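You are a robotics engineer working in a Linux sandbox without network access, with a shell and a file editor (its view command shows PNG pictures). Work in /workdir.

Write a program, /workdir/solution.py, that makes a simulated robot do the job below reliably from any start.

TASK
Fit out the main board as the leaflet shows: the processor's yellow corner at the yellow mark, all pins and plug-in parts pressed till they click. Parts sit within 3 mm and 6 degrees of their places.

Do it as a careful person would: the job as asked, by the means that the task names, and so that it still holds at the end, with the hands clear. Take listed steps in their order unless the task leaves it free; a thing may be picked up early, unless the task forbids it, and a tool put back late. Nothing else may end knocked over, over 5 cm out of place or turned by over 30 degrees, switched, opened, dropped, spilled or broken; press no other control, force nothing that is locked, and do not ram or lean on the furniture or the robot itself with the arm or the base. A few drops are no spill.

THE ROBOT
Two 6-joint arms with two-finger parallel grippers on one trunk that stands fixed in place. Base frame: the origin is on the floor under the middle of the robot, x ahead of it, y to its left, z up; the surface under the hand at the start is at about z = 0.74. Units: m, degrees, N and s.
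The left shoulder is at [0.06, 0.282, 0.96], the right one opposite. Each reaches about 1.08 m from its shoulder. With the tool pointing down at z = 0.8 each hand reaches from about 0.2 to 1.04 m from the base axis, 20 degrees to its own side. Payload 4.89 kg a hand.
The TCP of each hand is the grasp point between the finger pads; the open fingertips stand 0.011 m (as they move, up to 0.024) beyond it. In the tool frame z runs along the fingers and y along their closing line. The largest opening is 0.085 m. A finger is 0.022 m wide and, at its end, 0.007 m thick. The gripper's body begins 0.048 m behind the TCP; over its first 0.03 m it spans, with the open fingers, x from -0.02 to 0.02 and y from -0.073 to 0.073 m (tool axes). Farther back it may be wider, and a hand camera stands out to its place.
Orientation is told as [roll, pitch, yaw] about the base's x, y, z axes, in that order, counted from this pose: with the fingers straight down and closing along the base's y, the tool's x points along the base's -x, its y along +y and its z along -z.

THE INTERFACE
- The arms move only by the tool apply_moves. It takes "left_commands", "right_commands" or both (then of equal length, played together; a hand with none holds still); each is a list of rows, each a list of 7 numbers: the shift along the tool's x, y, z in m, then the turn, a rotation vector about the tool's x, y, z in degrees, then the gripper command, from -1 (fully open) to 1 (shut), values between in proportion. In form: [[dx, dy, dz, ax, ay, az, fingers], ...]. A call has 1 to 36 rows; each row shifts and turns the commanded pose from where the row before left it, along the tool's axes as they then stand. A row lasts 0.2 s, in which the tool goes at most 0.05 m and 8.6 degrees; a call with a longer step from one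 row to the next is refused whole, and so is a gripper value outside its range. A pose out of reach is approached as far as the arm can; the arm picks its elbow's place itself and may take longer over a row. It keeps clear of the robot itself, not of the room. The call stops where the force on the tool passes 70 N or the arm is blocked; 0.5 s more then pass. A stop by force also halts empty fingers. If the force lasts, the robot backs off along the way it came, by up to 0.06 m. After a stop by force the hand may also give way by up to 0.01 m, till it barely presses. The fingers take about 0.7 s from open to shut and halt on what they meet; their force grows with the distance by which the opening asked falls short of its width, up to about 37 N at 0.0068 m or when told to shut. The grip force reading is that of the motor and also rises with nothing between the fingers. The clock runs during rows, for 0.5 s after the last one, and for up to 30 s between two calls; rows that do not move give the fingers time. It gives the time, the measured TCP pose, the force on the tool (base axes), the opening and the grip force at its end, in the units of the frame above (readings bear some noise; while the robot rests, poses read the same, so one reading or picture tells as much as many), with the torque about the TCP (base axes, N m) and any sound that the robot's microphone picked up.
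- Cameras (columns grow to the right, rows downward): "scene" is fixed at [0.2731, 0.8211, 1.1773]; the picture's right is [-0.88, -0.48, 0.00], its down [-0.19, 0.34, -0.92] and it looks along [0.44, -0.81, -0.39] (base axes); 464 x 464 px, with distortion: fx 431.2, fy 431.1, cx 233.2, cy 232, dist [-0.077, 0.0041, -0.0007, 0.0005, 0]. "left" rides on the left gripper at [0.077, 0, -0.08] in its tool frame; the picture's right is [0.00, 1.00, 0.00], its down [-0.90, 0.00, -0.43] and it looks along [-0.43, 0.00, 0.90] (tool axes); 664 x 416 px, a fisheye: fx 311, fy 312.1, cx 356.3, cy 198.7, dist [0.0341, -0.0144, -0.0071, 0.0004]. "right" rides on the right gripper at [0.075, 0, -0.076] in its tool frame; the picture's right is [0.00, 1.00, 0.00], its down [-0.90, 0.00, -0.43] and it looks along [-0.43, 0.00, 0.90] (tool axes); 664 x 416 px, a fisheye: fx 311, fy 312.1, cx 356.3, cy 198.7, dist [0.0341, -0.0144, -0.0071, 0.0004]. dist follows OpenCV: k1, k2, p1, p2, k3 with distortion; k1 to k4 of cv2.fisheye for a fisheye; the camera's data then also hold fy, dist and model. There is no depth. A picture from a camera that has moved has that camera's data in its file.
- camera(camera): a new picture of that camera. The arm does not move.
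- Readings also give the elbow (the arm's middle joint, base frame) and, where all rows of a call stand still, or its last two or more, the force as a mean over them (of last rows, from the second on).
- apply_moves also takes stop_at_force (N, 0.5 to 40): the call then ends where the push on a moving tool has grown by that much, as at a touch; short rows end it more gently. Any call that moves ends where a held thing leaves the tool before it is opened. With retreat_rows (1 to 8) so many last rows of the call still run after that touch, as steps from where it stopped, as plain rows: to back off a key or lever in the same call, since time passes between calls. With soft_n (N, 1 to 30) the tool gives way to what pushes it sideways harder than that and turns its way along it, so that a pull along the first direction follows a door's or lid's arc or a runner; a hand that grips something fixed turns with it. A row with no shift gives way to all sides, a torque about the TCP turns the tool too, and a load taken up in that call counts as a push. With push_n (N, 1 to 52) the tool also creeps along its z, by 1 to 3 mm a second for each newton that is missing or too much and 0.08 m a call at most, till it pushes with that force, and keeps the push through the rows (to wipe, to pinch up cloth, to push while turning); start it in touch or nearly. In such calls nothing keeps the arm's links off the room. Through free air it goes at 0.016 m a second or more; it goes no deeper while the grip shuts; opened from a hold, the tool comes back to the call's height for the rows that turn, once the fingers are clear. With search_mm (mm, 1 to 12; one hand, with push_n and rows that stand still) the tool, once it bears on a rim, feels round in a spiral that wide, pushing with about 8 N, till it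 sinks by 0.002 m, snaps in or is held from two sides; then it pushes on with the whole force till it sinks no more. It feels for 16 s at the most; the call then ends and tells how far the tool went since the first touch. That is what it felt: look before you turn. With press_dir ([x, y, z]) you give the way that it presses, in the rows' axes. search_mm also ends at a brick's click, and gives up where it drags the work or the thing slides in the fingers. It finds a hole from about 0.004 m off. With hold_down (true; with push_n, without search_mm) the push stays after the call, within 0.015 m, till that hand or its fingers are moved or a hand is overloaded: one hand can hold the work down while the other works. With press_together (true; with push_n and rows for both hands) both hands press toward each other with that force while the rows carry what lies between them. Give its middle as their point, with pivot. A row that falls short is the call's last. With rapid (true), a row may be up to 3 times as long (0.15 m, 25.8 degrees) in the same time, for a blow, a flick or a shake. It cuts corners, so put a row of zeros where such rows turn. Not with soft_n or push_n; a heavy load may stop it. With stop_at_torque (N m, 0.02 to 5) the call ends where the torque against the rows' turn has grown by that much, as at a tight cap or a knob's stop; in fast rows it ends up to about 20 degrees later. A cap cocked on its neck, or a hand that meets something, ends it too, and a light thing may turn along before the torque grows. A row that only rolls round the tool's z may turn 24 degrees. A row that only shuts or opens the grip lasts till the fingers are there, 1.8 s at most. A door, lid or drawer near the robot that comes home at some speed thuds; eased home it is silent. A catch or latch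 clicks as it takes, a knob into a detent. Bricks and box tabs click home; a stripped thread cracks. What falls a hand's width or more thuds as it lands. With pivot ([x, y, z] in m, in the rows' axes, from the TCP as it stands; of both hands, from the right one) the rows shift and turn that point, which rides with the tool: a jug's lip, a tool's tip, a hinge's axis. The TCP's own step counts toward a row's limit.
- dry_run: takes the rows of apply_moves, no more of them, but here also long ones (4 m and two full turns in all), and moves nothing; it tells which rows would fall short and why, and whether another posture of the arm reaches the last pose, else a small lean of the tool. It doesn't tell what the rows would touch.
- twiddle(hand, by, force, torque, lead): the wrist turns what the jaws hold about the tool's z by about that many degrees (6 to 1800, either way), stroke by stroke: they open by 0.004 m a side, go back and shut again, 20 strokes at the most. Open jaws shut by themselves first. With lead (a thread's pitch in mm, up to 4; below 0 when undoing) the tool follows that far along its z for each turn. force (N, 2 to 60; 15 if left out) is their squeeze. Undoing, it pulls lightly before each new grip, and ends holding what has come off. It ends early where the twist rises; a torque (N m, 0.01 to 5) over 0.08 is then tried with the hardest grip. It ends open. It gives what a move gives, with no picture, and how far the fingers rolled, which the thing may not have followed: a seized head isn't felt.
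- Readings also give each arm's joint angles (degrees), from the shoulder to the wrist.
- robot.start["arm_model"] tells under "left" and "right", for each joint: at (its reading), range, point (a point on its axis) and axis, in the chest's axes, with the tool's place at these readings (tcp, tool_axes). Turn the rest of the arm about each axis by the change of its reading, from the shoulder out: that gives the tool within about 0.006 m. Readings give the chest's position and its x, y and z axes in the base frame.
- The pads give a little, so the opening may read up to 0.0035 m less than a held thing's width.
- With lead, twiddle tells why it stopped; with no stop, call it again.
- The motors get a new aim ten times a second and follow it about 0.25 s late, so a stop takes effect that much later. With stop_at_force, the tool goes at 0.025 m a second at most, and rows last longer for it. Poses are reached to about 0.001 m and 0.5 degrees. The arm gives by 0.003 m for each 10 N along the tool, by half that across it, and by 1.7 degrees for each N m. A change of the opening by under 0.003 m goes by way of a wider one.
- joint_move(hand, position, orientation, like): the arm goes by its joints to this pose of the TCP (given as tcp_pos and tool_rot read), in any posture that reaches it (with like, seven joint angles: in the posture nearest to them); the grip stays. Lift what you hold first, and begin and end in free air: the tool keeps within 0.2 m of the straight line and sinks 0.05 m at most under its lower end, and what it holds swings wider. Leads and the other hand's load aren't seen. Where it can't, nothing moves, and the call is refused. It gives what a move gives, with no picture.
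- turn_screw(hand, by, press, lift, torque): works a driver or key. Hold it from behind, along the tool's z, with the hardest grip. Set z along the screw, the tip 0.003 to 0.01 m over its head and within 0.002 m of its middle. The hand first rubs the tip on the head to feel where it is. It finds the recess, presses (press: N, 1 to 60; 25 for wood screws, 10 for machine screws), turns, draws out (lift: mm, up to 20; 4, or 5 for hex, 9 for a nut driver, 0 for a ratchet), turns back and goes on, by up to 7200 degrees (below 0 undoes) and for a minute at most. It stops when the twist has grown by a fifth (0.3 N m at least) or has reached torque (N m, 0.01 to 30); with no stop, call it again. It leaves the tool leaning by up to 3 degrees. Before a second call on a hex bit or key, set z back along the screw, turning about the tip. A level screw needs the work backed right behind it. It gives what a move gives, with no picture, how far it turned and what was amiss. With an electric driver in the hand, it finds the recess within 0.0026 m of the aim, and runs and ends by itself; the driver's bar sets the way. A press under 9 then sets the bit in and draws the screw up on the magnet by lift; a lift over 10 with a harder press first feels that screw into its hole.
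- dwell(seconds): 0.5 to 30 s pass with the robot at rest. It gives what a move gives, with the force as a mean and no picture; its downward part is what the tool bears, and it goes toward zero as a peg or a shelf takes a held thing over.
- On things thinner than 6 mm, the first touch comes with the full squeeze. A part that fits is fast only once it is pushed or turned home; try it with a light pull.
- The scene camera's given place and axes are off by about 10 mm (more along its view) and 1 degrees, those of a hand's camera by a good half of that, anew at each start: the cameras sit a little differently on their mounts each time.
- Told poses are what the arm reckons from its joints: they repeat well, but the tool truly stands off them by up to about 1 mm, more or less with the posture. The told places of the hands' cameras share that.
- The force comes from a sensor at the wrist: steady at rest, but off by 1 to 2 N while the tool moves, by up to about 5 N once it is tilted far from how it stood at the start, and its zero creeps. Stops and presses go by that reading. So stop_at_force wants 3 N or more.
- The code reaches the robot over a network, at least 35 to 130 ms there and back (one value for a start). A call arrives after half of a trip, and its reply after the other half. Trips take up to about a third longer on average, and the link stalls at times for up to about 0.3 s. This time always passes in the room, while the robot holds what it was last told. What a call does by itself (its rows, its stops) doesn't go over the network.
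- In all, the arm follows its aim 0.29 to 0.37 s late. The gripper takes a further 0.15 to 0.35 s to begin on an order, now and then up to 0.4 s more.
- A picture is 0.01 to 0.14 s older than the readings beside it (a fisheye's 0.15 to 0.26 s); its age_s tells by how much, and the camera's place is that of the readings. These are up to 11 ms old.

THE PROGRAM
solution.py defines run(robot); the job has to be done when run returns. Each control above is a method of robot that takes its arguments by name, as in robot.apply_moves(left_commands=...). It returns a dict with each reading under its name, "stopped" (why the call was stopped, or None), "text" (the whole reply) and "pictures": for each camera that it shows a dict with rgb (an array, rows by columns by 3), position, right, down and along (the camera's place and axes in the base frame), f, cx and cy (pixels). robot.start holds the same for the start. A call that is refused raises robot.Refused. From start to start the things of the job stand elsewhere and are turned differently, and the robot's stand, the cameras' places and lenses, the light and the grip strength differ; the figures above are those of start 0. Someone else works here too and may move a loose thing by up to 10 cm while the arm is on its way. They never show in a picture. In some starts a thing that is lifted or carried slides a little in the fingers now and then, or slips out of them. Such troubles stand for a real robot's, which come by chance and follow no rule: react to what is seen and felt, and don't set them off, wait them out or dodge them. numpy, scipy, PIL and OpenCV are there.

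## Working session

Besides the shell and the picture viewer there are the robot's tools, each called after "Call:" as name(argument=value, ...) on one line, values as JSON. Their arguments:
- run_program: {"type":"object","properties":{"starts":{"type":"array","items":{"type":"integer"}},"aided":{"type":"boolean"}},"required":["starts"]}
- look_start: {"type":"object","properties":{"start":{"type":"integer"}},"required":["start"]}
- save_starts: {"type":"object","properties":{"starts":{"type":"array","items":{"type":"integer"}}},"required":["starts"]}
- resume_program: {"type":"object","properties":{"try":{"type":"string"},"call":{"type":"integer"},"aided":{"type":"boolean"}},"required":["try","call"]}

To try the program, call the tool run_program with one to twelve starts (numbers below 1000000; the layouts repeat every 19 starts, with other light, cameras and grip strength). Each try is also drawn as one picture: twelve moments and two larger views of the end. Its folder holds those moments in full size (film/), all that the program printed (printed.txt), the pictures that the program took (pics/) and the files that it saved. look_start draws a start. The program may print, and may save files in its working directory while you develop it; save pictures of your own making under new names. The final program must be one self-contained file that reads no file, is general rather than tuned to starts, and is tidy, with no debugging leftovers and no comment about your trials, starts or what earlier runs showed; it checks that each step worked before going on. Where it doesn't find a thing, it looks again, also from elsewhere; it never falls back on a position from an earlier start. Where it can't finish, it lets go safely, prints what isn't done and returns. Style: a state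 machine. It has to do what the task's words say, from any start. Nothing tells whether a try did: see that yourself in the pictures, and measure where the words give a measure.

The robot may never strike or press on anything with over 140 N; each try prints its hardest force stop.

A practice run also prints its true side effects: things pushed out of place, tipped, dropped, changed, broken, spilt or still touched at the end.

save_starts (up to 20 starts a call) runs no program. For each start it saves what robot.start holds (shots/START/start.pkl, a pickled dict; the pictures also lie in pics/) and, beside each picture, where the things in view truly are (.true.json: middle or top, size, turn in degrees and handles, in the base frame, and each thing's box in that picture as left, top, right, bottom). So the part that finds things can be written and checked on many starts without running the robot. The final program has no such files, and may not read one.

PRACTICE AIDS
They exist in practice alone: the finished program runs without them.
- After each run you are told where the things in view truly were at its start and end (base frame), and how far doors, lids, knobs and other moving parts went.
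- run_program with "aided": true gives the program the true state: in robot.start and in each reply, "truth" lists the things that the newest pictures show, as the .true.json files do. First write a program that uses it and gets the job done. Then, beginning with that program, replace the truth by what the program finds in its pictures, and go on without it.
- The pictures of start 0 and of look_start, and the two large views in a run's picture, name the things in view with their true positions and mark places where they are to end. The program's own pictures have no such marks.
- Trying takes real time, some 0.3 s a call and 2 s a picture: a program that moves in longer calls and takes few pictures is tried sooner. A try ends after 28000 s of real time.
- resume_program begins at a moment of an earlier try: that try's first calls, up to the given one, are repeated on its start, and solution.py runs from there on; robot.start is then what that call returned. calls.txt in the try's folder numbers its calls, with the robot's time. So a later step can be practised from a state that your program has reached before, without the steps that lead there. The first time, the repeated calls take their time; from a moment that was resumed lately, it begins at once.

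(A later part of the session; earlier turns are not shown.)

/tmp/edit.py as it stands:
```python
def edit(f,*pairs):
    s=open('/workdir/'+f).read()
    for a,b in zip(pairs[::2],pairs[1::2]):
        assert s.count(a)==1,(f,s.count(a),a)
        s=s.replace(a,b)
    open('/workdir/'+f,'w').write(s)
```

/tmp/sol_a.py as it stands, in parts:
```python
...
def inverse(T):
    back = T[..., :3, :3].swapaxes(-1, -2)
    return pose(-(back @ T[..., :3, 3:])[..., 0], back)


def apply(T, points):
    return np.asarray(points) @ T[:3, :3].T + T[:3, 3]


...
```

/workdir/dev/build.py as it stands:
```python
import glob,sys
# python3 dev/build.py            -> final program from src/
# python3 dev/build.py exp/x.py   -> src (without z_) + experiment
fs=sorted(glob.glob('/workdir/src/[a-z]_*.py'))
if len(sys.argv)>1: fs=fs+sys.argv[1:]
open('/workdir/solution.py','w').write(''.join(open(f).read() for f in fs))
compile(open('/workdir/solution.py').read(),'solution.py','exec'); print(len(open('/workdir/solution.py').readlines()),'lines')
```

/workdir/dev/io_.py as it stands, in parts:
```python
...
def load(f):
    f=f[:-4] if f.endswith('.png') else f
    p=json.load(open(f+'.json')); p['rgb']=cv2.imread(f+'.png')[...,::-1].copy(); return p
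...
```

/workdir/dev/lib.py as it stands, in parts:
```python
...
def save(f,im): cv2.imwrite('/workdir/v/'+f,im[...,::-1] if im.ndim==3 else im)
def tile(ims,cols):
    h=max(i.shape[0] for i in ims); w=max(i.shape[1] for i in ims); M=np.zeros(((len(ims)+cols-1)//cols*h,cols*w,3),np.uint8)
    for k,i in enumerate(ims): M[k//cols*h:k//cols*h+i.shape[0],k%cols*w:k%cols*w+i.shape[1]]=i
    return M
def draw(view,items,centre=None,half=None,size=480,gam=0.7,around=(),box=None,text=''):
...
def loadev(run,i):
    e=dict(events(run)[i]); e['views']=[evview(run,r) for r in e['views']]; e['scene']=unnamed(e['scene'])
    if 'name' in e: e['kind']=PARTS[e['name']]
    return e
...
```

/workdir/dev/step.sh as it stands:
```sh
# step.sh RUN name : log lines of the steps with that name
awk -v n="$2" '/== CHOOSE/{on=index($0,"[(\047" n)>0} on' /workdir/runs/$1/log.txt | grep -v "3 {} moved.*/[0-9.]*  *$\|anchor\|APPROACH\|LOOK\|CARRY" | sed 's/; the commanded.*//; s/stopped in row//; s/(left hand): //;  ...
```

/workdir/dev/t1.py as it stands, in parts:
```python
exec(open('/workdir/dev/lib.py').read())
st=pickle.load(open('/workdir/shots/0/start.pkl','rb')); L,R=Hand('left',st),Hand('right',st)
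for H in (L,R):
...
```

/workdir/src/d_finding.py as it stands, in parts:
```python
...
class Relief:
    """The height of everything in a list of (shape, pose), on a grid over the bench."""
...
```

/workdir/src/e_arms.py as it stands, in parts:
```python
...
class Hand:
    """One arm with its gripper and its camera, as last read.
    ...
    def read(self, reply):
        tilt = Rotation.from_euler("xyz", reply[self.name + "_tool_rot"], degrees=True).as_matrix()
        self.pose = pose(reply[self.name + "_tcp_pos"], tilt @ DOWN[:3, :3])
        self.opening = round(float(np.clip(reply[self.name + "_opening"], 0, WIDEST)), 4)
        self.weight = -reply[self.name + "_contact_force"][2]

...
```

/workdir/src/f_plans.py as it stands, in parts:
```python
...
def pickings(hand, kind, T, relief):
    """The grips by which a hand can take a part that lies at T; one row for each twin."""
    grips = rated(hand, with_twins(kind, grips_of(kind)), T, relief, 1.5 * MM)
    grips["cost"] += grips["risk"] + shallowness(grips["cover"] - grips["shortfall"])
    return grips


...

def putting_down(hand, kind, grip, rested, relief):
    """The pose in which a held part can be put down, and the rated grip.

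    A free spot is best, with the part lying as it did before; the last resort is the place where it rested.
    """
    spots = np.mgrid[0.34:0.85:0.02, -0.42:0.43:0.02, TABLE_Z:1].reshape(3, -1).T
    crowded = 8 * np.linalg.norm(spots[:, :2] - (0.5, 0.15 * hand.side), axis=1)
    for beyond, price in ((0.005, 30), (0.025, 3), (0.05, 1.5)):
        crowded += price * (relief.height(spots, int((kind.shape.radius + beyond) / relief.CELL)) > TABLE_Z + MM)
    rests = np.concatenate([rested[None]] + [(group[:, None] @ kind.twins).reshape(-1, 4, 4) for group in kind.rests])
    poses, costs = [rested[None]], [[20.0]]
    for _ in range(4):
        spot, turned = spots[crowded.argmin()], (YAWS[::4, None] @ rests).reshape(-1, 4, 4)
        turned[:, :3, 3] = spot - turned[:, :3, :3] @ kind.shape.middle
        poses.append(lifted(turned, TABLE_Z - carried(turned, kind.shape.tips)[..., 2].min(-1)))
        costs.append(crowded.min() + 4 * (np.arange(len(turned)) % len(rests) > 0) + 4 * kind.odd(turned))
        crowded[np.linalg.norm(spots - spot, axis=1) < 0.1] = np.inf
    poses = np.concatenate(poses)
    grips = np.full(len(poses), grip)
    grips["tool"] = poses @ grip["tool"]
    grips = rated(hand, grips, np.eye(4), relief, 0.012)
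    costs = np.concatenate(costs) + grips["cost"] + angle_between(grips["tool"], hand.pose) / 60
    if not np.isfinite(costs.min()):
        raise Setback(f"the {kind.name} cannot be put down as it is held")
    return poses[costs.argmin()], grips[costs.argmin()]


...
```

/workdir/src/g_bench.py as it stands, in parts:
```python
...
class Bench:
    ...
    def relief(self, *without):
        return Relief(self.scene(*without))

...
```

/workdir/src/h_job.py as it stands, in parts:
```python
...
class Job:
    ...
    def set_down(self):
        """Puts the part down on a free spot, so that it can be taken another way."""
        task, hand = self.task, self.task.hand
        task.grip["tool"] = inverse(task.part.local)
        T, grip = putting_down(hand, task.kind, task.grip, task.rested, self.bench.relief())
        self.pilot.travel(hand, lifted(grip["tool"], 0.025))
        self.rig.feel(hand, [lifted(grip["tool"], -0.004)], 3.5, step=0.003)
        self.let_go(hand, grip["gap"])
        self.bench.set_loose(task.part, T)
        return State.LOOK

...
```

```bash
cd /workdir; for s in 69 76; do echo "== $s"; sh dev/step.sh 025_start$s coin 2>&1 | grep -v "lift\|PICK\|== CHOOSE" | cut -c1-150 | sed -n '4,34p'; done
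```

```text
== 69
  862.7 #386      l 7 {'sf': 5} moved (0.8 0.9 -27.6)  F (0.0 -0.5 0.3) op 15.6/16.2  
  866.8 #388   ALIGN  w3 tip(0,-0,12) v4.1 t0 g6.5 s0.0 c2.2
  874.4 #390 DROP coin cell at (690.8 153.8 829.9)
  880.6 #394   RECOVER the coin cell slipped out of the fingers 
  880.6 #394   SEARCH  
  885.5 #398    seek (691.0 153.7 755.0) (590.5 117.6 767.3) ev46 score 0.46/32
  885.5 #398    plan left 13.0 [w3 tip(0,-0,12) v4.1 t25 g4.0 s0.0 c10.7]
  894.4 #403    sight True  (-1.3 -1.2 -1.9)(0.1 -3.4 -0.6) ev47 score 0.40/43
  894.4 #403    plan left 12.2 [w3 tip(0,-0,14) v3.1 t21 g6.5 s0.0 c9.4]
  901.6 #406      l 7 {'sf': 5} moved (-9.1 0.2 -23.6)  F (-0.8 -0.5 1.4) op 16.0/16.2  
  902.9 #407      l 3 {'sf': 4} moved (-1.0 -0.9 -2.7)  F (-1.1 -0.1 1.6) op 16.0/16.2  
  907.5 #410   RECOVER the fingers did not close on the coin cell as planned 
  914.8 #413    plan left 12.5 [w3 tip(-0,0,12) v4.1 t21 g4.0 s0.0 c10.2]
  924.7 #418    sight True  (-27.9 -16.0 -14.4)(-16.7 -0.2 179.0) ev48 score 0.23/46
  924.7 #418    plan left 31.3 [w20 tip(0,-9,12) v3.1 t2 g6.5 s0.0 c13.1]
  931.9 #421    sight True  (1.1 -6.1 -1.8)(-94.4 -0.6 152.9) ev49 score 0.25/64
  931.9 #421    plan left 33.6 [w20 tip(0,6,9) v2.5 t17 g4.0 s0.0 c15.6]
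  940.1 #424      l 8 {'sf': 5} moved (8.2 0.4 -30.9)  F (1.2 -0.2 -0.8) op 27.9/28.0  
  941.3 #425      l 3 {'sf': 4} moved (-0.1 -0.3 -0.6)  F (1.0 0.1 -0.5) op 27.9/28.0  3 TOUCH
  946.1 #428   RECOVER the fingers did not close on the coin cell as planned 
  953.4 #431   SURVEY  
  989.0 #459    stock 13 views; missing [] mounts ['(-11.5 5.2 6.3)(0.1 -0.0 0.2)', '(-2.6 3.5 5.9)(-0.5 -0.1 -0.2)']
  989.0 #459    plan left 9.1 [w3 tip(-0,0,14) v3.1 t4 g6.5 s0.0 c6.3]
 1015.0 #464    sight False  (0.0 -0.0 -0.0)(0.0 0.0 0.0) ev51 score 0.48/30
 1015.0 #464   SEARCH  
 1027.0 #469    seek (735.8 -19.9 755.0) None ev52 score 0.49/29
 1036.2 #473    seek (735.8 -19.9 755.0) None ev53 score 0.41/55
 1036.2 #473   SURVEY  
 1072.8 #500    stock 13 views; missing [] mounts ['(-11.5 5.2 6.3)(0.1 -0.0 0.2)', '(-2.6 3.5 5.9)(-0.5 -0.1 -0.2)']
 1072.8 #500    plan None
 1105.4 #504    sight True  (-0.3 -1.1 1.5)(-5.2 0.1 -7.3) ev55 score 0.35/45
== 76
 1066.4 #496      l 7 {'sf': 5} moved (0.2 0.7 -28.6)  F (-0.5 -0.1 0.2) op 16.5/16.2  
 1070.5 #498   ALIGN  w3 tip(-0,-0,11) v4.1 t0 g6.5 s0.0 c2.4
 1073.8 #499 DROP coin cell at (736.5 103.5 811.5)
 1080.0 #503   RECOVER the coin cell slipped out of the fingers 
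 1080.0 #503   SEARCH  
 1084.7 #507    seek (736.2 103.7 755.0) (737.9 114.4 763.1) ev59 score 0.65/59
 1084.7 #507    plan left 46.4 [w20 tip(-0,-1,20) v3.7 t25 g1.6 s0.7 c24.4]
 1097.5 #512    sight True  (-0.2 0.0 0.8)(-1.2 -0.8 76.5) ev60 score 0.53/58
 1097.5 #512    plan None
 1097.5 #512   NUDGE  
 1107.0 #515      l 8 {'sf': 3} moved (0.4 0.0 -19.3)  F (-0.7 0.2 0.7) op 0.0/0.0  
 1110.0 #516      l 11 {'push_n': 4, 'soft_n': 6} moved (38.4 3.1 -3.3)  F (1.0 0.3 1.5) op 0.0/0.0  
 1111.7 #517    plan left 26.9 [w20 tip(-0,-5,1) v4.6 t9 g6.5 s0.1 c13.3] HO [w3 tip(3,0,15) v2.7 t0 g6.5 s0.0 c4.6]
 1126.0 #523    sight True  (2.0 0.5 -18.0)(2.6 15.1 16.8) ev61 score 0.48/42
 1126.0 #523    plan left 36.3 [w20 tip(0,0,1) v2.4 t9 g4.0 s0.0 c17.5] HO [w3 tip(11,-0,20) v2.6 t30 g6.5 s0.0 c9.6]
 1130.9 #526    sight True  (1.2 0.1 -0.9)(-0.2 9.7 5.6) ev62 score 0.57/68
 1130.9 #526    plan left 34.7 [w20 tip(0,3,-0) v5.3 t11 g6.5 s0.3 c12.7]
 1135.9 #529    sight True  (-0.4 0.1 1.0)(0.3 -2.6 1.9) ev63 score 0.42/74
 1135.9 #529    plan left 32.9 [w20 tip(0,3,-0) v5.3 t14 g6.5 s0.0 c10.9]
 1141.2 #531      l 8 {'sf': 5} moved (9.2 0.6 -32.2)  F (-0.5 -0.3 0.1) op 32.8/33.0  
 1145.5 #533   SET_DOWN  
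 1152.1 #535      l 11 {'sf': 3.5} moved (0.0 -1.0 -25.9) at (-283.0 65.7 -19.9)(-40.0 -50.6 80.8) F (-0.6 -0.2 0.6) op 19.9/0.0  11 TOUCH
 1156.0 #537    plan left 31.3 [w20 tip(-0,-2,7) v3.1 t29 g6.5 s0.0 c12.8]
 1164.9 #541    sight False  (0.0 0.0 -0.0)(0.0 0.0 -0.0) ev64 score 0.09/53
 1164.9 #541   SEARCH  
 1173.1 #545    seek (460.0 140.0 755.0) None ev65 score 0.05/48
 1182.7 #549    seek (460.0 140.0 755.0) None ev66 score 0.06/100
 1182.7 #549   SURVEY  
 1227.2 #583    stock 16 views; missing [] mounts ['(-0.0 0.9 -3.3)(0.4 1.0 -0.0)', '(-7.9 0.8 2.4)(-0.4 -0.4 -0.0)']
 1227.2 #583    plan left 7.1 [w3 tip(-0,0,12) v4.1 t2 g6.5 s0.0 c4.8]
 1255.8 #588    sight False held (0.8 -0.1 -0.0)(0.0 -0.0 0.2) ev68 score 0.23/40
```

```bash
cd /workdir; cat > /tmp/d3.py <<'EOF'
exec(open('/workdir/dev/lib.py').read())
ims=[]
for run,i,half in (('025_start69',46,0.13),('025_start76',63,0.05),('025_start76',64,0.09),('025_start76',65,0.14)):
    e=loadev(run,i); k=e['kind']; c=e.get('centre',apply(e['pose'],k.shape.middle))
    for v in e['views'][-2:]: ims.append(draw(v,[(k.shape,e['pose'])],c,half,420,text=f'{run[9:]} ev{i} #{v.call}'))
save('t.png',tile(ims,4))
EOF
python3 /tmp/d3.py
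```

```text
(no output)
```

View /workdir/v/t.png

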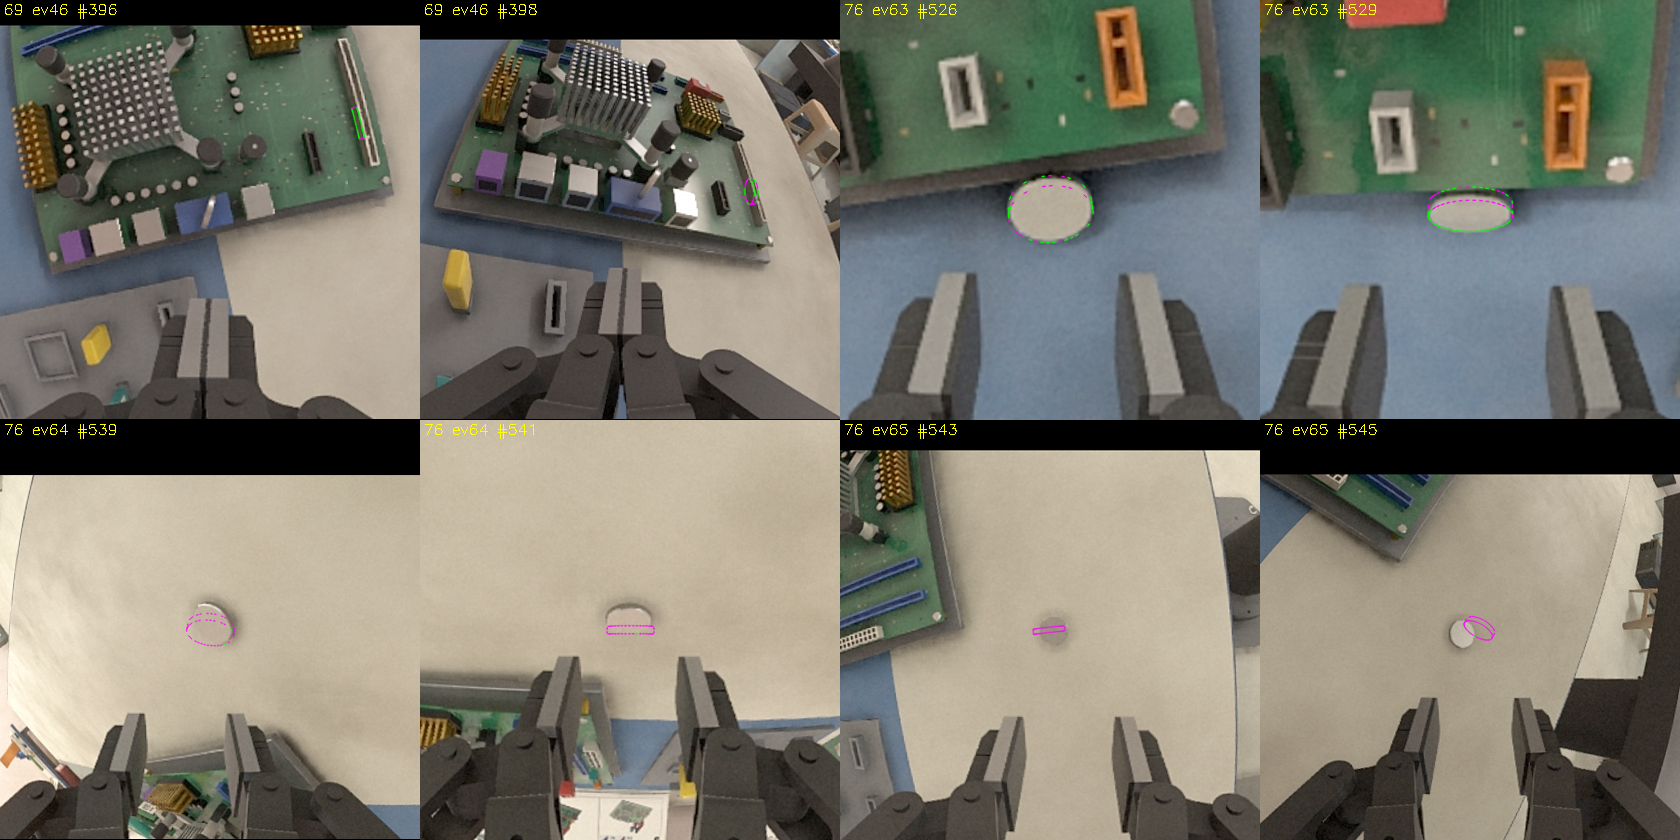

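```bash
cd /workdir; cat > /tmp/e3.py <<'EOF'
import sys; sys.path.insert(0,'/workdir/dev')
from edit import edit
edit('src/f_plans.py','''def putting_down(hand, kind, grip, rested, relief):''','''def putting_down(hand, kind, grip, rested, relief, mat):''',
'''    A free spot is best, with the part lying as it did before; the last resort is the place where it rested.
''','''    A free spot is best, with the part lying as it did before; the last resort is the place where it rested.
    A shiny part shows best on the mat.
''',
'''    for beyond, price in ((0.005, 30)''','''    crowded += 12 * kind.shiny * (np.abs(apply(inverse(mat), spots)[:, :2]) > (0.145, 0.3)).any(1)
    for beyond, price in ((0.005, 30)''')
edit('src/h_job.py','''task.grip, task.rested, self.bench.relief())''','''task.grip, task.rested, self.bench.relief(), self.bench.room.pose)''')
EOF
python3 /tmp/e3.py; grep -n "putting_down" -r dev exp | head; cat > /tmp/d4.py <<'EOF'
exec(open('/workdir/dev/lib.py').read())
e=loadev('025_start76',63); k=e['kind']; st=pickle.load(open('/workdir/shots/0/start.pkl','rb')); h=Hand('left',st)
rel=Relief(e['scene']); g=pickings(h,k,e['pose'],rel); g=g.ravel()[g['cost'].argmin()]
T,gr=putting_down(h,k,g,e['pose'],rel,e['scene'][0][1]); print(apply(T,k.shape.middle),e['scene'][0][1][:3,3],T[2,:3])
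EOF
python3 /tmp/d4.py; python3 dev/build.py exp/log.py; timeout 400 python3 dev/replay.py '023_start6[0-4]' memory sight,load | cut -c1-150 | tail -8
```

```text
dev/t_down.py:7:try: print(putting_down(h,k,g,e['pose'],rel)[0])
[0.84 0.12 0.75] [0.76 0.04 0.74] [-0.    0.85  0.52]
2865 lines
('memory card', 'sight') 10 mean score 0.52->0.52 min 0.47->0.47 time 1.0 median d 0.00
('memory card', 'load') 10 mean score 0.54->0.54 min 0.45->0.45 time 1.1 median d 0.00
```

Call:
run_program(starts=[78,79,80,81,82,83,84,85,86,87], aided=true)

```text
start 78: the program ran to its end; ended at 1345 s after 570 calls; force stops 0; side effects: none; picture: runs/029_start78/film.png
truly, at the start (base frame, m): main board middle [0.696, 0.147, 0.759], turned -91.0 degrees; processor middle [0.752, -0.041, 0.759], turned 12.0 degrees; finned cooler middle [0.809, -0.148, 0.762], turned 18.0 degrees; push pin middle [0.646, -0.038, 0.749], turned 176.0 degrees; push pin middle [0.694, -0.068, 0.751], turned 101.0 degrees; push pin middle [0.714, -0.137, 0.751], turned -88.0 degrees; push pin middle [0.708, -0.095, 0.751], turned -25.0 degrees; memory card middle [0.605, -0.126, 0.761], turned -78.0 degrees; memory card middle [0.639, -0.119, 0.761], turned -78.0 degrees; sound card middle [0.812, 0.379, 0.745], turned -137.0 degrees; network card middle [0.45, 0.359, 0.742], turned 74.0 degrees; square heat sink middle [0.705, 0.37, 0.755], turned -159.0 degrees; narrow heat sink middle [0.516, 0.26, 0.751], turned 103.0 degrees; disk module middle [0.628, 0.418, 0.766], turned -90.0 degrees; security module middle [0.628, 0.368, 0.76], turned -90.0 degrees; boot stick middle [0.628, 0.318, 0.766], turned -90.0 degrees
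truly, at the end (base frame, m): main board middle [0.696, 0.147, 0.759], turned -91.0 degrees; finned cooler middle [0.715, 0.111, 0.786], turned -1.0 degrees; push pin middle [0.679, 0.148, 0.783], turned -107.0 degrees; push pin middle [0.754, 0.148, 0.783], turned 15.0 degrees; push pin middle [0.753, 0.072, 0.783], turned -106.0 degrees; push pin middle [0.678, 0.074, 0.783], turned -106.0 degrees; memory card middle [0.621, 0.112, 0.777], turned -91.0 degrees; memory card middle [0.645, 0.111, 0.777], turned -91.0 degrees; sound card middle [0.742, 0.24, 0.793], turned -91.0 degrees; network card middle [0.754, 0.202, 0.793], turned -91.0 degrees; square heat sink middle [0.679, 0.203, 0.771], turned -1.0 degrees; narrow heat sink middle [0.717, 0.045, 0.772], turned -91.0 degrees; disk module middle [0.618, 0.244, 0.781], turned -91.0 degrees; security module middle [0.617, 0.206, 0.775], turned -91.0 degrees; boot stick middle [0.65, 0.245, 0.781], turned -91.0 degrees; start button block middle [0.644, 0.207, 0.773], turned 90.0 degrees
sound card: the sound card slipped out of the fingers
The board is fitted out.

start 79: the program ran to its end; ended at 1445 s after 595 calls; force stops 0; side effects: none; picture: runs/029_start79/film.png
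truly, at the start (base frame, m): main board middle [0.618, 0.146, 0.759], turned -90.0 degrees; processor middle [0.677, -0.041, 0.759], turned -2.0 degrees; finned cooler middle [0.768, -0.144, 0.76], turned -108.0 degrees; push pin middle [0.598, -0.062, 0.751], turned 53.0 degrees; push pin middle [0.486, -0.045, 0.751], turned 132.0 degrees; push pin middle [0.579, -0.092, 0.751], turned -83.0 degrees; push pin middle [0.585, -0.203, 0.746], turned 111.0 degrees; memory card middle [0.513, -0.088, 0.761], turned -92.0 degrees; memory card middle [0.548, -0.089, 0.761], turned -92.0 degrees; sound card middle [0.702, 0.442, 0.749], turned 53.0 degrees; network card middle [0.802, 0.298, 0.742], turned -82.0 degrees; square heat sink middle [0.362, 0.467, 0.75], turned -27.0 degrees; narrow heat sink middle [0.691, 0.348, 0.756], turned -97.0 degrees; disk module middle [0.527, 0.441, 0.766], turned -87.0 degrees; security module middle [0.529, 0.391, 0.76], turned -87.0 degrees; boot stick middle [0.531, 0.341, 0.766], turned -87.0 degrees
truly, at the end (base frame, m): main board middle [0.618, 0.146, 0.759], turned -90.0 degrees; finned cooler middle [0.638, 0.111, 0.786], turned -180.0 degrees; push pin middle [0.601, 0.073, 0.783], turned -161.0 degrees; push pin middle [0.6, 0.148, 0.783], turned -157.0 degrees; push pin middle [0.676, 0.073, 0.783], turned -40.0 degrees; push pin middle [0.675, 0.148, 0.783], turned -169.0 degrees; memory card middle [0.544, 0.11, 0.777], turned -90.0 degrees; memory card middle [0.568, 0.11, 0.777], turned -90.0 degrees; sound card middle [0.663, 0.241, 0.793], turned -90.0 degrees; network card middle [0.675, 0.203, 0.793], turned -90.0 degrees; square heat sink middle [0.6, 0.202, 0.771], turned 0.0 degrees; narrow heat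 sink middle [0.641, 0.045, 0.772], turned 91.0 degrees; disk module middle [0.538, 0.242, 0.781], turned -90.0 degrees; security module middle [0.538, 0.204, 0.775], turned -90.0 degrees; boot stick middle [0.57, 0.244, 0.782], turned -90.0 degrees; start button block middle [0.565, 0.206, 0.773], turned -89.0 degrees
buzzer: the buzzer did not go in
buzzer: the buzzer did not go in
buzzer: the buzzer did not go in
buzzer: the buzzer did not go in
The board is fitted out.

start 80: the program ran to its end; ended at 1259 s after 552 calls; force stops 0; side effects: none; picture: runs/029_start80/film.png
truly, at the start (base frame, m): main board middle [0.576, 0.093, 0.759], turned -90.0 degrees; processor middle [0.647, -0.086, 0.759], turned 0.0 degrees; finned cooler middle [0.71, -0.199, 0.761], turned 107.0 degrees; push pin middle [0.421, -0.021, 0.746], turned -88.0 degrees; push pin middle [0.583, -0.155, 0.751], turned -180.0 degrees; push pin middle [0.627, -0.132, 0.751], turned -4.0 degrees; push pin middle [0.608, -0.256, 0.746], turned 67.0 degrees; memory card middle [0.485, -0.138, 0.761], turned -90.0 degrees; memory card middle [0.52, -0.138, 0.761], turned -90.0 degrees; sound card middle [0.385, 0.075, 0.741], turned 84.0 degrees; network card middle [0.463, 0.352, 0.75], turned 40.0 degrees; square heat sink middle [0.733, 0.374, 0.75], turned 112.0 degrees; narrow heat sink middle [0.73, 0.2, 0.751], turned 23.0 degrees; disk module middle [0.528, 0.368, 0.766], turned -90.0 degrees; security module middle [0.528, 0.318, 0.76], turned -90.0 degrees; boot stick middle [0.528, 0.268, 0.766], turned -90.0 degrees
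truly, at the end (base frame, m): main board middle [0.576, 0.092, 0.759], turned -90.0 degrees; finned cooler middle [0.597, 0.057, 0.786], turned 0.0 degrees; push pin middle [0.559, 0.094, 0.783], turned 177.0 degrees; push pin middle [0.559, 0.019, 0.783], turned 17.0 degrees; push pin middle [0.634, 0.019, 0.783], turned -104.0 degrees; push pin middle [0.634, 0.094, 0.783], turned 78.0 degrees; memory card middle [0.502, 0.056, 0.777], turned -90.0 degrees; memory card middle [0.526, 0.056, 0.777], turned -90.0 degrees; sound card middle [0.621, 0.187, 0.793], turned -90.0 degrees; network card middle [0.633, 0.149, 0.793], turned -90.0 degrees; square heat sink middle [0.559, 0.148, 0.771], turned 91.0 degrees; narrow heat sink middle [0.599, -0.008, 0.772], turned 90.0 degrees; disk module middle [0.496, 0.188, 0.781], turned -90.0 degrees; security module middle [0.497, 0.15, 0.775], turned -89.0 degrees; boot stick middle [0.528, 0.19, 0.781], turned -90.0 degrees; start button block middle [0.524, 0.152, 0.773], turned -90.0 degrees
push pin: the push pin slipped out of the fingers
The board is fitted out.

start 81: the program ran to its end; ended at 1275 s after 536 calls; force stops 0; side effects: none; picture: runs/029_start81/film.png
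truly, at the start (base frame, m): main board middle [0.67, 0.09, 0.759], turned -90.0 degrees; processor middle [0.753, -0.081, 0.759], turned 0.0 degrees; finned cooler middle [0.753, -0.163, 0.762], turned -90.0 degrees; push pin middle [0.431, 0.02, 0.746], turned -60.0 degrees; push pin middle [0.683, -0.134, 0.751], turned 115.0 degrees; push pin middle [0.533, -0.163, 0.746], turned 40.0 degrees; push pin middle [0.504, -0.17, 0.746], turned -1.0 degrees; memory card middle [0.591, -0.134, 0.761], turned -90.0 degrees; memory card middle [0.626, -0.134, 0.761], turned -90.0 degrees; sound card middle [0.779, 0.394, 0.746], turned 15.0 degrees; network card middle [0.495, 0.288, 0.742], turned -42.0 degrees; square heat sink middle [0.833, 0.021, 0.75], turned -163.0 degrees; narrow heat sink middle [0.829, 0.154, 0.751], turned -61.0 degrees; disk module middle [0.666, 0.377, 0.766], turned -88.0 degrees; security module middle [0.668, 0.327, 0.76], turned -88.0 degrees; boot stick middle [0.67, 0.277, 0.766], turned -88.0 degrees
truly, at the end (base frame, m): main board middle [0.67, 0.09, 0.759], turned -90.0 degrees; finned cooler middle [0.689, 0.054, 0.786], turned 0.0 degrees; push pin middle [0.652, 0.092, 0.783], turned -176.0 degrees; push pin middle [0.652, 0.017, 0.783], turned -117.0 degrees; push pin middle [0.727, 0.092, 0.783], turned -139.0 degrees; push pin middle [0.727, 0.017, 0.783], turned -175.0 degrees; memory card middle [0.596, 0.054, 0.777], turned -90.0 degrees; memory card middle [0.62, 0.054, 0.777], turned -90.0 degrees; sound card middle [0.715, 0.184, 0.793], turned -90.0 degrees; network card middle [0.727, 0.146, 0.793], turned -90.0 degrees; square heat sink middle [0.652, 0.146, 0.771], turned -90.0 degrees; narrow heat sink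 middle [0.692, -0.011, 0.772], turned 90.0 degrees; disk module middle [0.59, 0.186, 0.781], turned -90.0 degrees; security module middle [0.59, 0.148, 0.775], turned -90.0 degrees; boot stick middle [0.622, 0.188, 0.781], turned -90.0 degrees; start button block middle [0.617, 0.15, 0.773], turned 90.0 degrees
The board is fitted out.

start 82: the program ran to its end; ended at 1413 s after 619 calls; force stops 0; side effects: none; picture: runs/029_start82/film.png
truly, at the start (base frame, m): main board middle [0.62, 0.04, 0.759], turned -90.0 degrees; processor middle [0.664, -0.132, 0.759], turned -1.0 degrees; finned cooler middle [0.687, -0.262, 0.762], turned 92.0 degrees; push pin middle [0.465, -0.112, 0.746], turned 156.0 degrees; push pin middle [0.565, -0.127, 0.751], turned -11.0 degrees; push pin middle [0.582, -0.22, 0.751], turned -83.0 degrees; push pin middle [0.617, -0.253, 0.751], turned 151.0 degrees; memory card middle [0.501, -0.18, 0.761], turned -91.0 degrees; memory card middle [0.536, -0.181, 0.761], turned -91.0 degrees; sound card middle [0.793, 0.234, 0.744], turned -147.0 degrees; network card middle [0.439, 0.012, 0.742], turned -118.0 degrees; square heat sink middle [0.81, 0.315, 0.75], turned 71.0 degrees; narrow heat sink middle [0.378, 0.213, 0.751], turned 83.0 degrees; disk module middle [0.578, 0.318, 0.766], turned -90.0 degrees; security module middle [0.578, 0.268, 0.76], turned -90.0 degrees; boot stick middle [0.578, 0.218, 0.766], turned -90.0 degrees
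truly, at the end (base frame, m): main board middle [0.62, 0.04, 0.759], turned -90.0 degrees; finned cooler middle [0.64, 0.004, 0.786], turned -180.0 degrees; push pin middle [0.602, -0.034, 0.783], turned -71.0 degrees; push pin middle [0.677, 0.042, 0.783], turned 16.0 degrees; push pin middle [0.602, 0.041, 0.783], turned -167.0 degrees; push pin middle [0.677, -0.033, 0.783], turned 1.0 degrees; memory card middle [0.57, 0.004, 0.777], turned -90.0 degrees; memory card middle [0.546, 0.004, 0.777], turned -90.0 degrees; sound card middle [0.665, 0.134, 0.793], turned -90.0 degrees; network card middle [0.677, 0.096, 0.793], turned -90.0 degrees; square heat sink middle [0.602, 0.096, 0.771], turned -89.0 degrees; narrow heat sink middle [0.642, -0.061, 0.772], turned 90.0 degrees; disk module middle [0.54, 0.136, 0.781], turned -90.0 degrees; security module middle [0.54, 0.098, 0.775], turned -90.0 degrees; boot stick middle [0.572, 0.138, 0.781], turned -90.0 degrees; start button block middle [0.567, 0.1, 0.773], turned -90.0 degrees
push pin: the push pin slipped out of the fingers
coin cell: the coin cell slipped out of the fingers
The board is fitted out.

start 83: the program ran to its end; ended at 1180 s after 533 calls; force stops 0; side effects: none; picture: runs/029_start83/film.png
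truly, at the start (base frame, m): main board middle [0.567, 0.091, 0.759], turned -89.0 degrees; processor middle [0.616, -0.085, 0.759], turned 12.0 degrees; finned cooler middle [0.669, -0.188, 0.762], turned -155.0 degrees; push pin middle [0.536, -0.045, 0.746], turned -88.0 degrees; push pin middle [0.57, -0.109, 0.751], turned -69.0 degrees; push pin middle [0.565, -0.147, 0.751], turned -6.0 degrees; push pin middle [0.447, -0.223, 0.749], turned -62.0 degrees; memory card middle [0.468, -0.169, 0.761], turned -78.0 degrees; memory card middle [0.502, -0.162, 0.761], turned -78.0 degrees; sound card middle [0.643, 0.378, 0.75], turned 102.0 degrees; network card middle [0.721, 0.146, 0.742], turned 121.0 degrees; square heat sink middle [0.371, 0.01, 0.75], turned 4.0 degrees; narrow heat sink middle [0.741, 0.274, 0.751], turned 11.0 degrees; disk module middle [0.509, 0.372, 0.766], turned -83.0 degrees; security module middle [0.516, 0.323, 0.76], turned -83.0 degrees; boot stick middle [0.522, 0.273, 0.766], turned -83.0 degrees
truly, at the end (base frame, m): main board middle [0.567, 0.091, 0.759], turned -89.0 degrees; finned cooler middle [0.587, 0.055, 0.786], turned 91.0 degrees; push pin middle [0.624, 0.094, 0.783], turned 46.0 degrees; push pin middle [0.625, 0.019, 0.783], turned 166.0 degrees; push pin middle [0.55, 0.017, 0.783], turned 163.0 degrees; push pin middle [0.549, 0.093, 0.783], turned -101.0 degrees; memory card middle [0.517, 0.054, 0.777], turned -89.0 degrees; memory card middle [0.493, 0.054, 0.777], turned -89.0 degrees; sound card middle [0.611, 0.186, 0.793], turned -89.0 degrees; network card middle [0.623, 0.148, 0.793], turned -89.0 degrees; square heat sink middle [0.549, 0.147, 0.771], turned 91.0 degrees; narrow heat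 sink middle [0.59, -0.009, 0.772], turned 91.0 degrees; disk module middle [0.486, 0.186, 0.781], turned -89.0 degrees; security module middle [0.487, 0.148, 0.775], turned -89.0 degrees; boot stick middle [0.518, 0.188, 0.781], turned -90.0 degrees; start button block middle [0.514, 0.15, 0.773], turned 91.0 degrees
sound card: the sound card has moved in the fingers
The board is fitted out.

start 84: the program ran to its end; ended at 1395 s after 602 calls; force stops 0; side effects: none; picture: runs/029_start84/film.png
truly, at the start (base frame, m): main board middle [0.684, 0.036, 0.759], turned -86.0 degrees; processor middle [0.747, -0.136, 0.759], turned 0.0 degrees; finned cooler middle [0.807, -0.246, 0.762], turned -135.0 degrees; push pin middle [0.654, -0.121, 0.751], turned -76.0 degrees; push pin middle [0.556, -0.153, 0.749], turned -86.0 degrees; push pin middle [0.694, -0.178, 0.751], turned -29.0 degrees; push pin middle [0.497, -0.166, 0.746], turned -50.0 degrees; memory card middle [0.585, -0.188, 0.761], turned -90.0 degrees; memory card middle [0.62, -0.188, 0.761], turned -90.0 degrees; sound card middle [0.849, -0.012, 0.741], turned -79.0 degrees; network card middle [0.474, 0.23, 0.742], turned 147.0 degrees; square heat sink middle [0.875, 0.339, 0.75], turned -26.0 degrees; narrow heat sink middle [0.481, 0.373, 0.751], turned -11.0 degrees; disk module middle [0.628, 0.318, 0.766], turned -90.0 degrees; security module middle [0.628, 0.268, 0.76], turned -90.0 degrees; boot stick middle [0.628, 0.218, 0.766], turned -90.0 degrees
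truly, at the end (base frame, m): main board middle [0.684, 0.036, 0.759], turned -86.0 degrees; finned cooler middle [0.706, 0.001, 0.786], turned 93.0 degrees; push pin middle [0.741, 0.041, 0.783], turned 49.0 degrees; push pin middle [0.666, 0.037, 0.783], turned -94.0 degrees; push pin middle [0.671, -0.038, 0.783], turned -101.0 degrees; push pin middle [0.746, -0.034, 0.783], turned -54.0 degrees; memory card middle [0.612, -0.004, 0.777], turned -86.0 degrees; memory card middle [0.636, -0.003, 0.777], turned -86.0 degrees; sound card middle [0.724, 0.133, 0.793], turned -86.0 degrees; network card middle [0.738, 0.096, 0.793], turned -86.0 degrees; square heat sink middle [0.663, 0.091, 0.771], turned 4.0 degrees; narrow heat sink middle [0.712, -0.063, 0.772], turned 94.0 degrees; disk module middle [0.599, 0.127, 0.781], turned -86.0 degrees; security module middle [0.601, 0.089, 0.775], turned -86.0 degrees; boot stick middle [0.631, 0.131, 0.781], turned -86.0 degrees; start button block middle [0.628, 0.093, 0.773], turned -87.0 degrees
push pin: the push pin slipped out of the fingers
The board is fitted out.

start 85: the program ran to its end; ended at 1146 s after 524 calls; force stops 0; side effects: none; picture: runs/029_start85/film.png
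truly, at the start (base frame, m): main board middle [0.62, 0.04, 0.759], turned -90.0 degrees; processor middle [0.746, -0.14, 0.759], turned 1.0 degrees; finned cooler middle [0.523, -0.157, 0.76], turned 0.0 degrees; push pin middle [0.661, -0.091, 0.746], turned 83.0 degrees; push pin middle [0.65, -0.204, 0.751], turned 157.0 degrees; push pin middle [0.696, -0.174, 0.751], turned -56.0 degrees; push pin middle [0.704, -0.269, 0.751], turned -161.0 degrees; memory card middle [0.585, -0.195, 0.761], turned -89.0 degrees; memory card middle [0.62, -0.195, 0.761], turned -89.0 degrees; sound card middle [0.787, 0.253, 0.741], turned -95.0 degrees; network card middle [0.623, 0.306, 0.749], turned -96.0 degrees; square heat sink middle [0.763, 0.003, 0.75], turned 140.0 degrees; narrow heat sink middle [0.419, 0.043, 0.751], turned 38.0 degrees; disk module middle [0.573, 0.339, 0.766], turned -96.0 degrees; security module middle [0.568, 0.289, 0.76], turned -96.0 degrees; boot stick middle [0.563, 0.24, 0.766], turned -96.0 degrees
truly, at the end (base frame, m): main board middle [0.62, 0.04, 0.759], turned -90.0 degrees; finned cooler middle [0.64, 0.005, 0.786], turned -90.0 degrees; push pin middle [0.677, 0.042, 0.783], turned 20.0 degrees; push pin middle [0.603, -0.033, 0.783], turned 107.0 degrees; push pin middle [0.678, -0.033, 0.783], turned -19.0 degrees; push pin middle [0.603, 0.042, 0.783], turned -110.0 degrees; memory card middle [0.546, 0.004, 0.777], turned -90.0 degrees; memory card middle [0.57, 0.004, 0.777], turned -90.0 degrees; sound card middle [0.665, 0.134, 0.793], turned -90.0 degrees; network card middle [0.677, 0.096, 0.793], turned -90.0 degrees; square heat sink middle [0.603, 0.096, 0.771], turned 0.0 degrees; narrow heat sink middle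 [0.642, -0.061, 0.772], turned 90.0 degrees; disk module middle [0.541, 0.136, 0.781], turned -90.0 degrees; security module middle [0.541, 0.098, 0.775], turned -90.0 degrees; boot stick middle [0.573, 0.138, 0.781], turned -90.0 degrees; start button block middle [0.568, 0.1, 0.773], turned 90.0 degrees
The board is fitted out.

start 86: the program ran to its end; ended at 1227 s after 516 calls; force stops 0; side effects: none; picture: runs/029_start86/film.png
truly, at the start (base frame, m): main board middle [0.722, 0.049, 0.759], turned -86.0 degrees; processor middle [0.797, -0.136, 0.759], turned 0.0 degrees; finned cooler middle [0.808, -0.239, 0.762], turned 114.0 degrees; push pin middle [0.592, -0.167, 0.747], turned 94.0 degrees; push pin middle [0.582, -0.102, 0.746], turned 7.0 degrees; push pin middle [0.712, -0.207, 0.766], turned 90.0 degrees; push pin middle [0.583, -0.303, 0.746], turned 155.0 degrees; memory card middle [0.635, -0.188, 0.761], turned -90.0 degrees; memory card middle [0.67, -0.188, 0.761], turned -90.0 degrees; sound card middle [0.853, 0.277, 0.745], turned 122.0 degrees; network card middle [0.475, 0.211, 0.742], turned 110.0 degrees; square heat sink middle [0.739, 0.358, 0.753], turned 91.0 degrees; narrow heat sink middle [0.523, 0.313, 0.751], turned 123.0 degrees; disk module middle [0.665, 0.326, 0.766], turned -92.0 degrees; security module middle [0.664, 0.276, 0.76], turned -92.0 degrees; boot stick middle [0.662, 0.226, 0.766], turned -92.0 degrees
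truly, at the end (base frame, m): main board middle [0.722, 0.048, 0.759], turned -86.0 degrees; finned cooler middle [0.745, 0.014, 0.786], turned -176.0 degrees; push pin middle [0.709, -0.026, 0.783], turned -101.0 degrees; push pin middle [0.779, 0.054, 0.783], turned -101.0 degrees; push pin middle [0.705, 0.049, 0.783], turned 124.0 degrees; push pin middle [0.785, -0.022, 0.783], turned -6.0 degrees; memory card middle [0.65, 0.008, 0.777], turned -86.0 degrees; memory card middle [0.674, 0.009, 0.777], turned -86.0 degrees; sound card middle [0.761, 0.145, 0.793], turned -86.0 degrees; network card middle [0.776, 0.108, 0.793], turned -87.0 degrees; square heat sink middle [0.701, 0.103, 0.771], turned 94.0 degrees; narrow heat sink middle [0.751, -0.051, 0.772], turned -86.0 degrees; disk module middle [0.637, 0.139, 0.781], turned -86.0 degrees; security module middle [0.639, 0.101, 0.775], turned -87.0 degrees; boot stick middle [0.669, 0.143, 0.781], turned -86.0 degrees; start button block middle [0.666, 0.105, 0.773], turned 93.0 degrees
The board is fitted out.

start 87: the program ran to its end; ended at 1150 s after 515 calls; force stops 0; side effects: none; picture: runs/029_start87/film.png
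truly, at the start (base frame, m): main board middle [0.638, 0.04, 0.759], turned -94.0 degrees; processor middle [0.736, -0.172, 0.759], turned 0.0 degrees; finned cooler middle [0.445, -0.105, 0.757], turned -157.0 degrees; push pin middle [0.689, -0.16, 0.751], turned 121.0 degrees; push pin middle [0.651, -0.167, 0.766], turned 45.0 degrees; push pin middle [0.412, -0.21, 0.746], turned -164.0 degrees; push pin middle [0.349, -0.207, 0.746], turned -45.0 degrees; memory card middle [0.574, -0.225, 0.761], turned -90.0 degrees; memory card middle [0.609, -0.224, 0.761], turned -90.0 degrees; sound card middle [0.781, 0.324, 0.744], turned -51.0 degrees; network card middle [0.692, 0.259, 0.751], turned -69.0 degrees; square heat sink middle [0.801, 0.161, 0.75], turned -86.0 degrees; narrow heat sink middle [0.412, 0.269, 0.751], turned 156.0 degrees; disk module middle [0.566, 0.336, 0.766], turned -87.0 degrees; security module middle [0.569, 0.286, 0.76], turned -87.0 degrees; boot stick middle [0.571, 0.236, 0.766], turned -87.0 degrees
truly, at the end (base frame, m): main board middle [0.638, 0.04, 0.759], turned -94.0 degrees; finned cooler middle [0.656, 0.003, 0.786], turned 86.0 degrees; push pin middle [0.695, 0.038, 0.783], turned -143.0 degrees; push pin middle [0.62, 0.042, 0.783], turned -109.0 degrees; push pin middle [0.616, -0.032, 0.783], turned -12.0 degrees; push pin middle [0.691, -0.037, 0.783], turned -6.0 degrees; memory card middle [0.586, 0.007, 0.777], turned -94.0 degrees; memory card middle [0.562, 0.009, 0.777], turned -94.0 degrees; sound card middle [0.689, 0.131, 0.793], turned -94.0 degrees; network card middle [0.699, 0.092, 0.793], turned -93.0 degrees; square heat sink middle [0.624, 0.097, 0.771], turned -4.0 degrees; narrow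 heat sink middle [0.653, -0.062, 0.772], turned -93.0 degrees; disk module middle [0.565, 0.141, 0.781], turned -94.0 degrees; security module middle [0.563, 0.103, 0.775], turned -94.0 degrees; boot stick middle [0.597, 0.141, 0.781], turned -93.0 degrees; start button block middle [0.59, 0.103, 0.773], turned -93.0 degrees
The board is fitted out.
```

```bash
cd /workdir; python3 dev/build.py; for d in runs/029_start*; do echo "$d snaps $(grep -o "snap" $d/log.txt | wc -l) pops $(grep -c "pop" $d/log.txt) thud $(grep -c thud $d/log.txt) skipped $(grep -c SKIPPED $d/log.txt) press $(grep -c ' PRESS' $d/log.txt) roll $(grep -c ' ROLL' $d/log.txt) nudge $(grep -c NUDGE $d/log.txt) setdown $(grep -c SET_DOWN $d/log.txt) survey $(grep -c SURVEY $d/log.txt)"; done; sh dev/step.sh 029_start79 buzzer | cut -c1-175 | head -60
```

```text
2764 lines
runs/029_start78 snaps 17 pops 1 thud 1 skipped 0 press 1 roll 0 nudge 0 setdown 1 survey 0
runs/029_start79 snaps 16 pops 0 thud 0 skipped 0 press 0 roll 0 nudge 0 setdown 2 survey 0
runs/029_start80 snaps 16 pops 0 thud 0 skipped 0 press 0 roll 0 nudge 0 setdown 0 survey 0
runs/029_start81 snaps 16 pops 0 thud 0 skipped 0 press 0 roll 0 nudge 0 setdown 1 survey 0
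runs/029_start82 snaps 16 pops 0 thud 0 skipped 0 press 1 roll 1 nudge 0 setdown 0 survey 0
runs/029_start83 snaps 16 pops 0 thud 0 skipped 0 press 0 roll 0 nudge 0 setdown 0 survey 0
runs/029_start84 snaps 16 pops 0 thud 0 skipped 0 press 0 roll 0 nudge 0 setdown 0 survey 1
runs/029_start85 snaps 16 pops 0 thud 0 skipped 0 press 0 roll 0 nudge 0 setdown 0 survey 0
runs/029_start86 snaps 16 pops 0 thud 0 skipped 0 press 0 roll 0 nudge 0 setdown 0 survey 0
runs/029_start87 snaps 16 pops 0 thud 0 skipped 0 press 0 roll 0 nudge 0 setdown 0 survey 0
  702.5 #309 == CHOOSE  [('buzzer', (-27, 58, 1.0))] cpu 175 mem 438
  702.5 #309    plan left 8.8 [w14 tip(-0,0,11) v5.9 t5 g6.5 s0.0 c4.8]
  714.0 #314    sight True  (-0.8 -0.4 2.2)(-1.5 3.7 23.3) ev35 score 0.41/119
  714.0 #314    plan left 8.3 [w14 tip(8,4,9) v7.1 t8 g6.5 s0.0 c5.5]
  718.5 #316    sight True  (0.1 -0.2 0.1)(-6.3 -2.4 -42.7) ev36 score 0.44/148
  718.5 #316    plan left 8.3 [w14 tip(-8,-4,9) v7.1 t7 g6.5 s0.0 c5.3]
  723.0 #318    sight True  (0.0 0.0 -0.1)(-0.9 -0.1 0.3) ev37 score 0.43/148
  723.0 #318    plan left 8.1 [w14 tip(-8,-4,9) v7.1 t8 g6.5 s0.0 c5.1]
  723.0 #318   PICK  
  729.1 #320      l 8 {'sf': 5} moved (-4.7 -2.2 -32.3)  F (0.2 0.0 0.7) op 26.9/26.6  
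  733.2 #322      lift buzzer 0.4
  733.2 #322   ALIGN  w14 tip(-8,-5,9) v7.1 t0 g6.5 s0.0 c3.0
  749.6 #328    load True (0.2 -0.7 -0.3)(-0.1 0.0 -0.0) ev38 score 0.34/81
  749.6 #328   SEAT  
  754.5 #330      l 9 {'sf': 4} moved (-0.3 -0.3 -3.8) at (0.0 -0.4 7.2)(-0.4 0.1 0.1) F (0.1 0.1 1.8) op 13.4/0.0  6 TOUCH
  756.7 #331      l 7 {'push_n': 13, 'soft_n': 2} moved (0.1 0.3 -0.8) at (0.4 -0.2 6.5)(-0.6 -0.4 0.1) F (-1.4 0.0 13.2) op 13.4/0.0  
  773.6 #332      l 3 {'push_n': 13, 'search_mm': 3} moved (-1.2 2.4 0.4) at (-0.5 2.3 6.9)(-0.6 -0.8 0.7) F (4.7 -3.7 8.6) op 13.4/0.0  
  773.6 #332   RECOVER the buzzer did not go in 
  775.1 #333   ALIGN  w14 tip(-9,-5,9) v7.1 t0 g6.5 s0.0 c2.9
  777.3 #336    load True (0.2 -0.5 0.0)(-0.2 -0.2 -0.0) ev39 score 0.34/86
  777.3 #336   SEAT  
  782.4 #338      l 10 {'sf': 4} moved (0.0 0.0 -4.4) at (0.4 0.1 7.1)(-0.2 -0.1 0.1) F (-0.3 -0.2 1.4) op 13.4/0.0  7 TOUCH
  784.5 #339      l 7 {'push_n': 13, 'soft_n': 2} moved (0.2 -0.6 -0.7) at (0.8 -0.7 6.4)(-0.4 -0.5 0.1) F (-1.9 0.9 12.9) op 13.4/0.0  
  801.5 #340      l 3 {'push_n': 13, 'search_mm': 3} moved (1.0 1.8 0.5) at (1.5 1.3 6.8)(-0.1 0.1 0.2) F (-3.5 0.4 10.3) op 13.4/0.0  
  801.5 #340   RECOVER the buzzer did not go in 
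  808.4 #342   ALIGN  w14 tip(-9,-5,9) v7.1 t0 g6.5 s0.0 c2.9
  815.8 #346    load True (0.4 -0.6 0.1)(-2.7 -1.8 0.1) ev40 score 0.39/65
  815.8 #346   SEAT  
  820.5 #348      l 10 {'sf': 4} moved (0.6 -0.1 -3.9) at (0.6 -0.0 7.5)(-0.0 0.3 0.1) F (0.5 -0.4 1.0) op 13.4/0.0  6 TOUCH
  822.6 #349      l 7 {'push_n': 13, 'soft_n': 2} moved (-0.5 -0.7 -0.7) at (0.4 -0.8 6.9)(-0.3 -0.3 0.1) F (0.1 1.0 12.5) op 13.4/0.0  
  839.5 #350      l 3 {'push_n': 13, 'search_mm': 3} moved (2.9 0.0 0.2) at (3.0 -0.9 7.0)(-0.2 -0.1 -0.9) F (-1.9 3.3 8.2) op 13.4/0.0  
  839.5 #350   RECOVER the buzzer did not go in 
  845.8 #352   ALIGN  w14 tip(-9,-5,10) v7.1 t4 g6.5 s0.0 c3.1
  854.4 #356    load True (0.4 -1.0 -0.1)(-1.5 -2.6 -20.0) ev41 score 0.40/59
  854.4 #356   SEAT  
  859.5 #358      l 10 {'sf': 4} moved (0.2 0.3 -3.7) at (-0.4 0.4 7.6)(0.1 0.3 0.1) F (-0.1 -0.2 1.6) op 13.4/0.0  6 TOUCH
  861.7 #359      l 7 {'push_n': 13, 'soft_n': 2} moved (0.5 0.1 -0.4) at (0.4 0.4 7.2)(-0.0 -0.2 0.0) F (0.3 -0.7 11.2) op 13.4/0.0  
  878.6 #360      l 3 {'push_n': 13, 'search_mm': 3} moved (0.6 -3.2 0.0) at (1.0 -2.9 7.2)(-0.1 -0.3 -0.9) F (1.8 1.9 8.5) op 13.4/0.0  
  878.6 #360   RECOVER the buzzer did not go in 
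  886.0 #362   SET_DOWN  
  892.6 #364      l 11 {'sf': 3.5} moved (1.1 0.2 -25.1) at (-236.4 -32.1 -20.0)(4.5 5.9 7.3) F (-0.2 -0.6 1.3) op 13.4/0.0  11 TOUCH
  896.3 #366    plan left 7.8 [w14 tip(8,4,9) v7.1 t8 g6.5 s0.0 c5.0]
  904.5 #370    sight True  (-0.3 0.5 -0.0)(-0.1 -8.7 64.2) ev42 score 0.66/107
  904.5 #370    plan left 8.0 [w14 tip(8,4,9) v7.1 t1 g6.5 s0.0 c5.2]
  908.9 #372    sight True  (0.0 0.0 -0.0)(-0.3 -0.1 -0.5) ev43 score 0.67/156
  908.9 #372    plan left 7.5 [w14 tip(8,4,9) v7.1 t1 g6.5 s0.0 c4.7]
  908.9 #372   PICK  
  914.4 #374      l 8 {'sf': 5} moved (0.8 -0.8 -32.3)  F (0.4 0.1 0.6) op 26.2/26.4  
  918.4 #376      lift buzzer 0.8
  918.4 #376   ALIGN  w14 tip(-8,-4,9) v7.1 t0 g6.5 s0.0 c2.8
  930.7 #381    load True (0.2 0.1 -0.6)(-1.7 0.2 0.2) ev44 score 0.51/55
  930.7 #381   SEAT  
  936.4 #383      l 10 {'sf': 4} moved (0.0 0.9 -10.9) at (-0.1 0.2 0.3)(0.0 0.1 0.1) F (0.4 -0.5 -1.3) op 14.1/0.0  10 TOUCH
  936.4 #383   RELEASE  
  940.5 #385   VERIFY  
  940.5 #387    fitted buzzer beside 0.3 height 0.7 tilt 0.9 (0.1 -0.2 0.6)(-0.8 -0.4 -0.0) ev45 score 0.57/60
```

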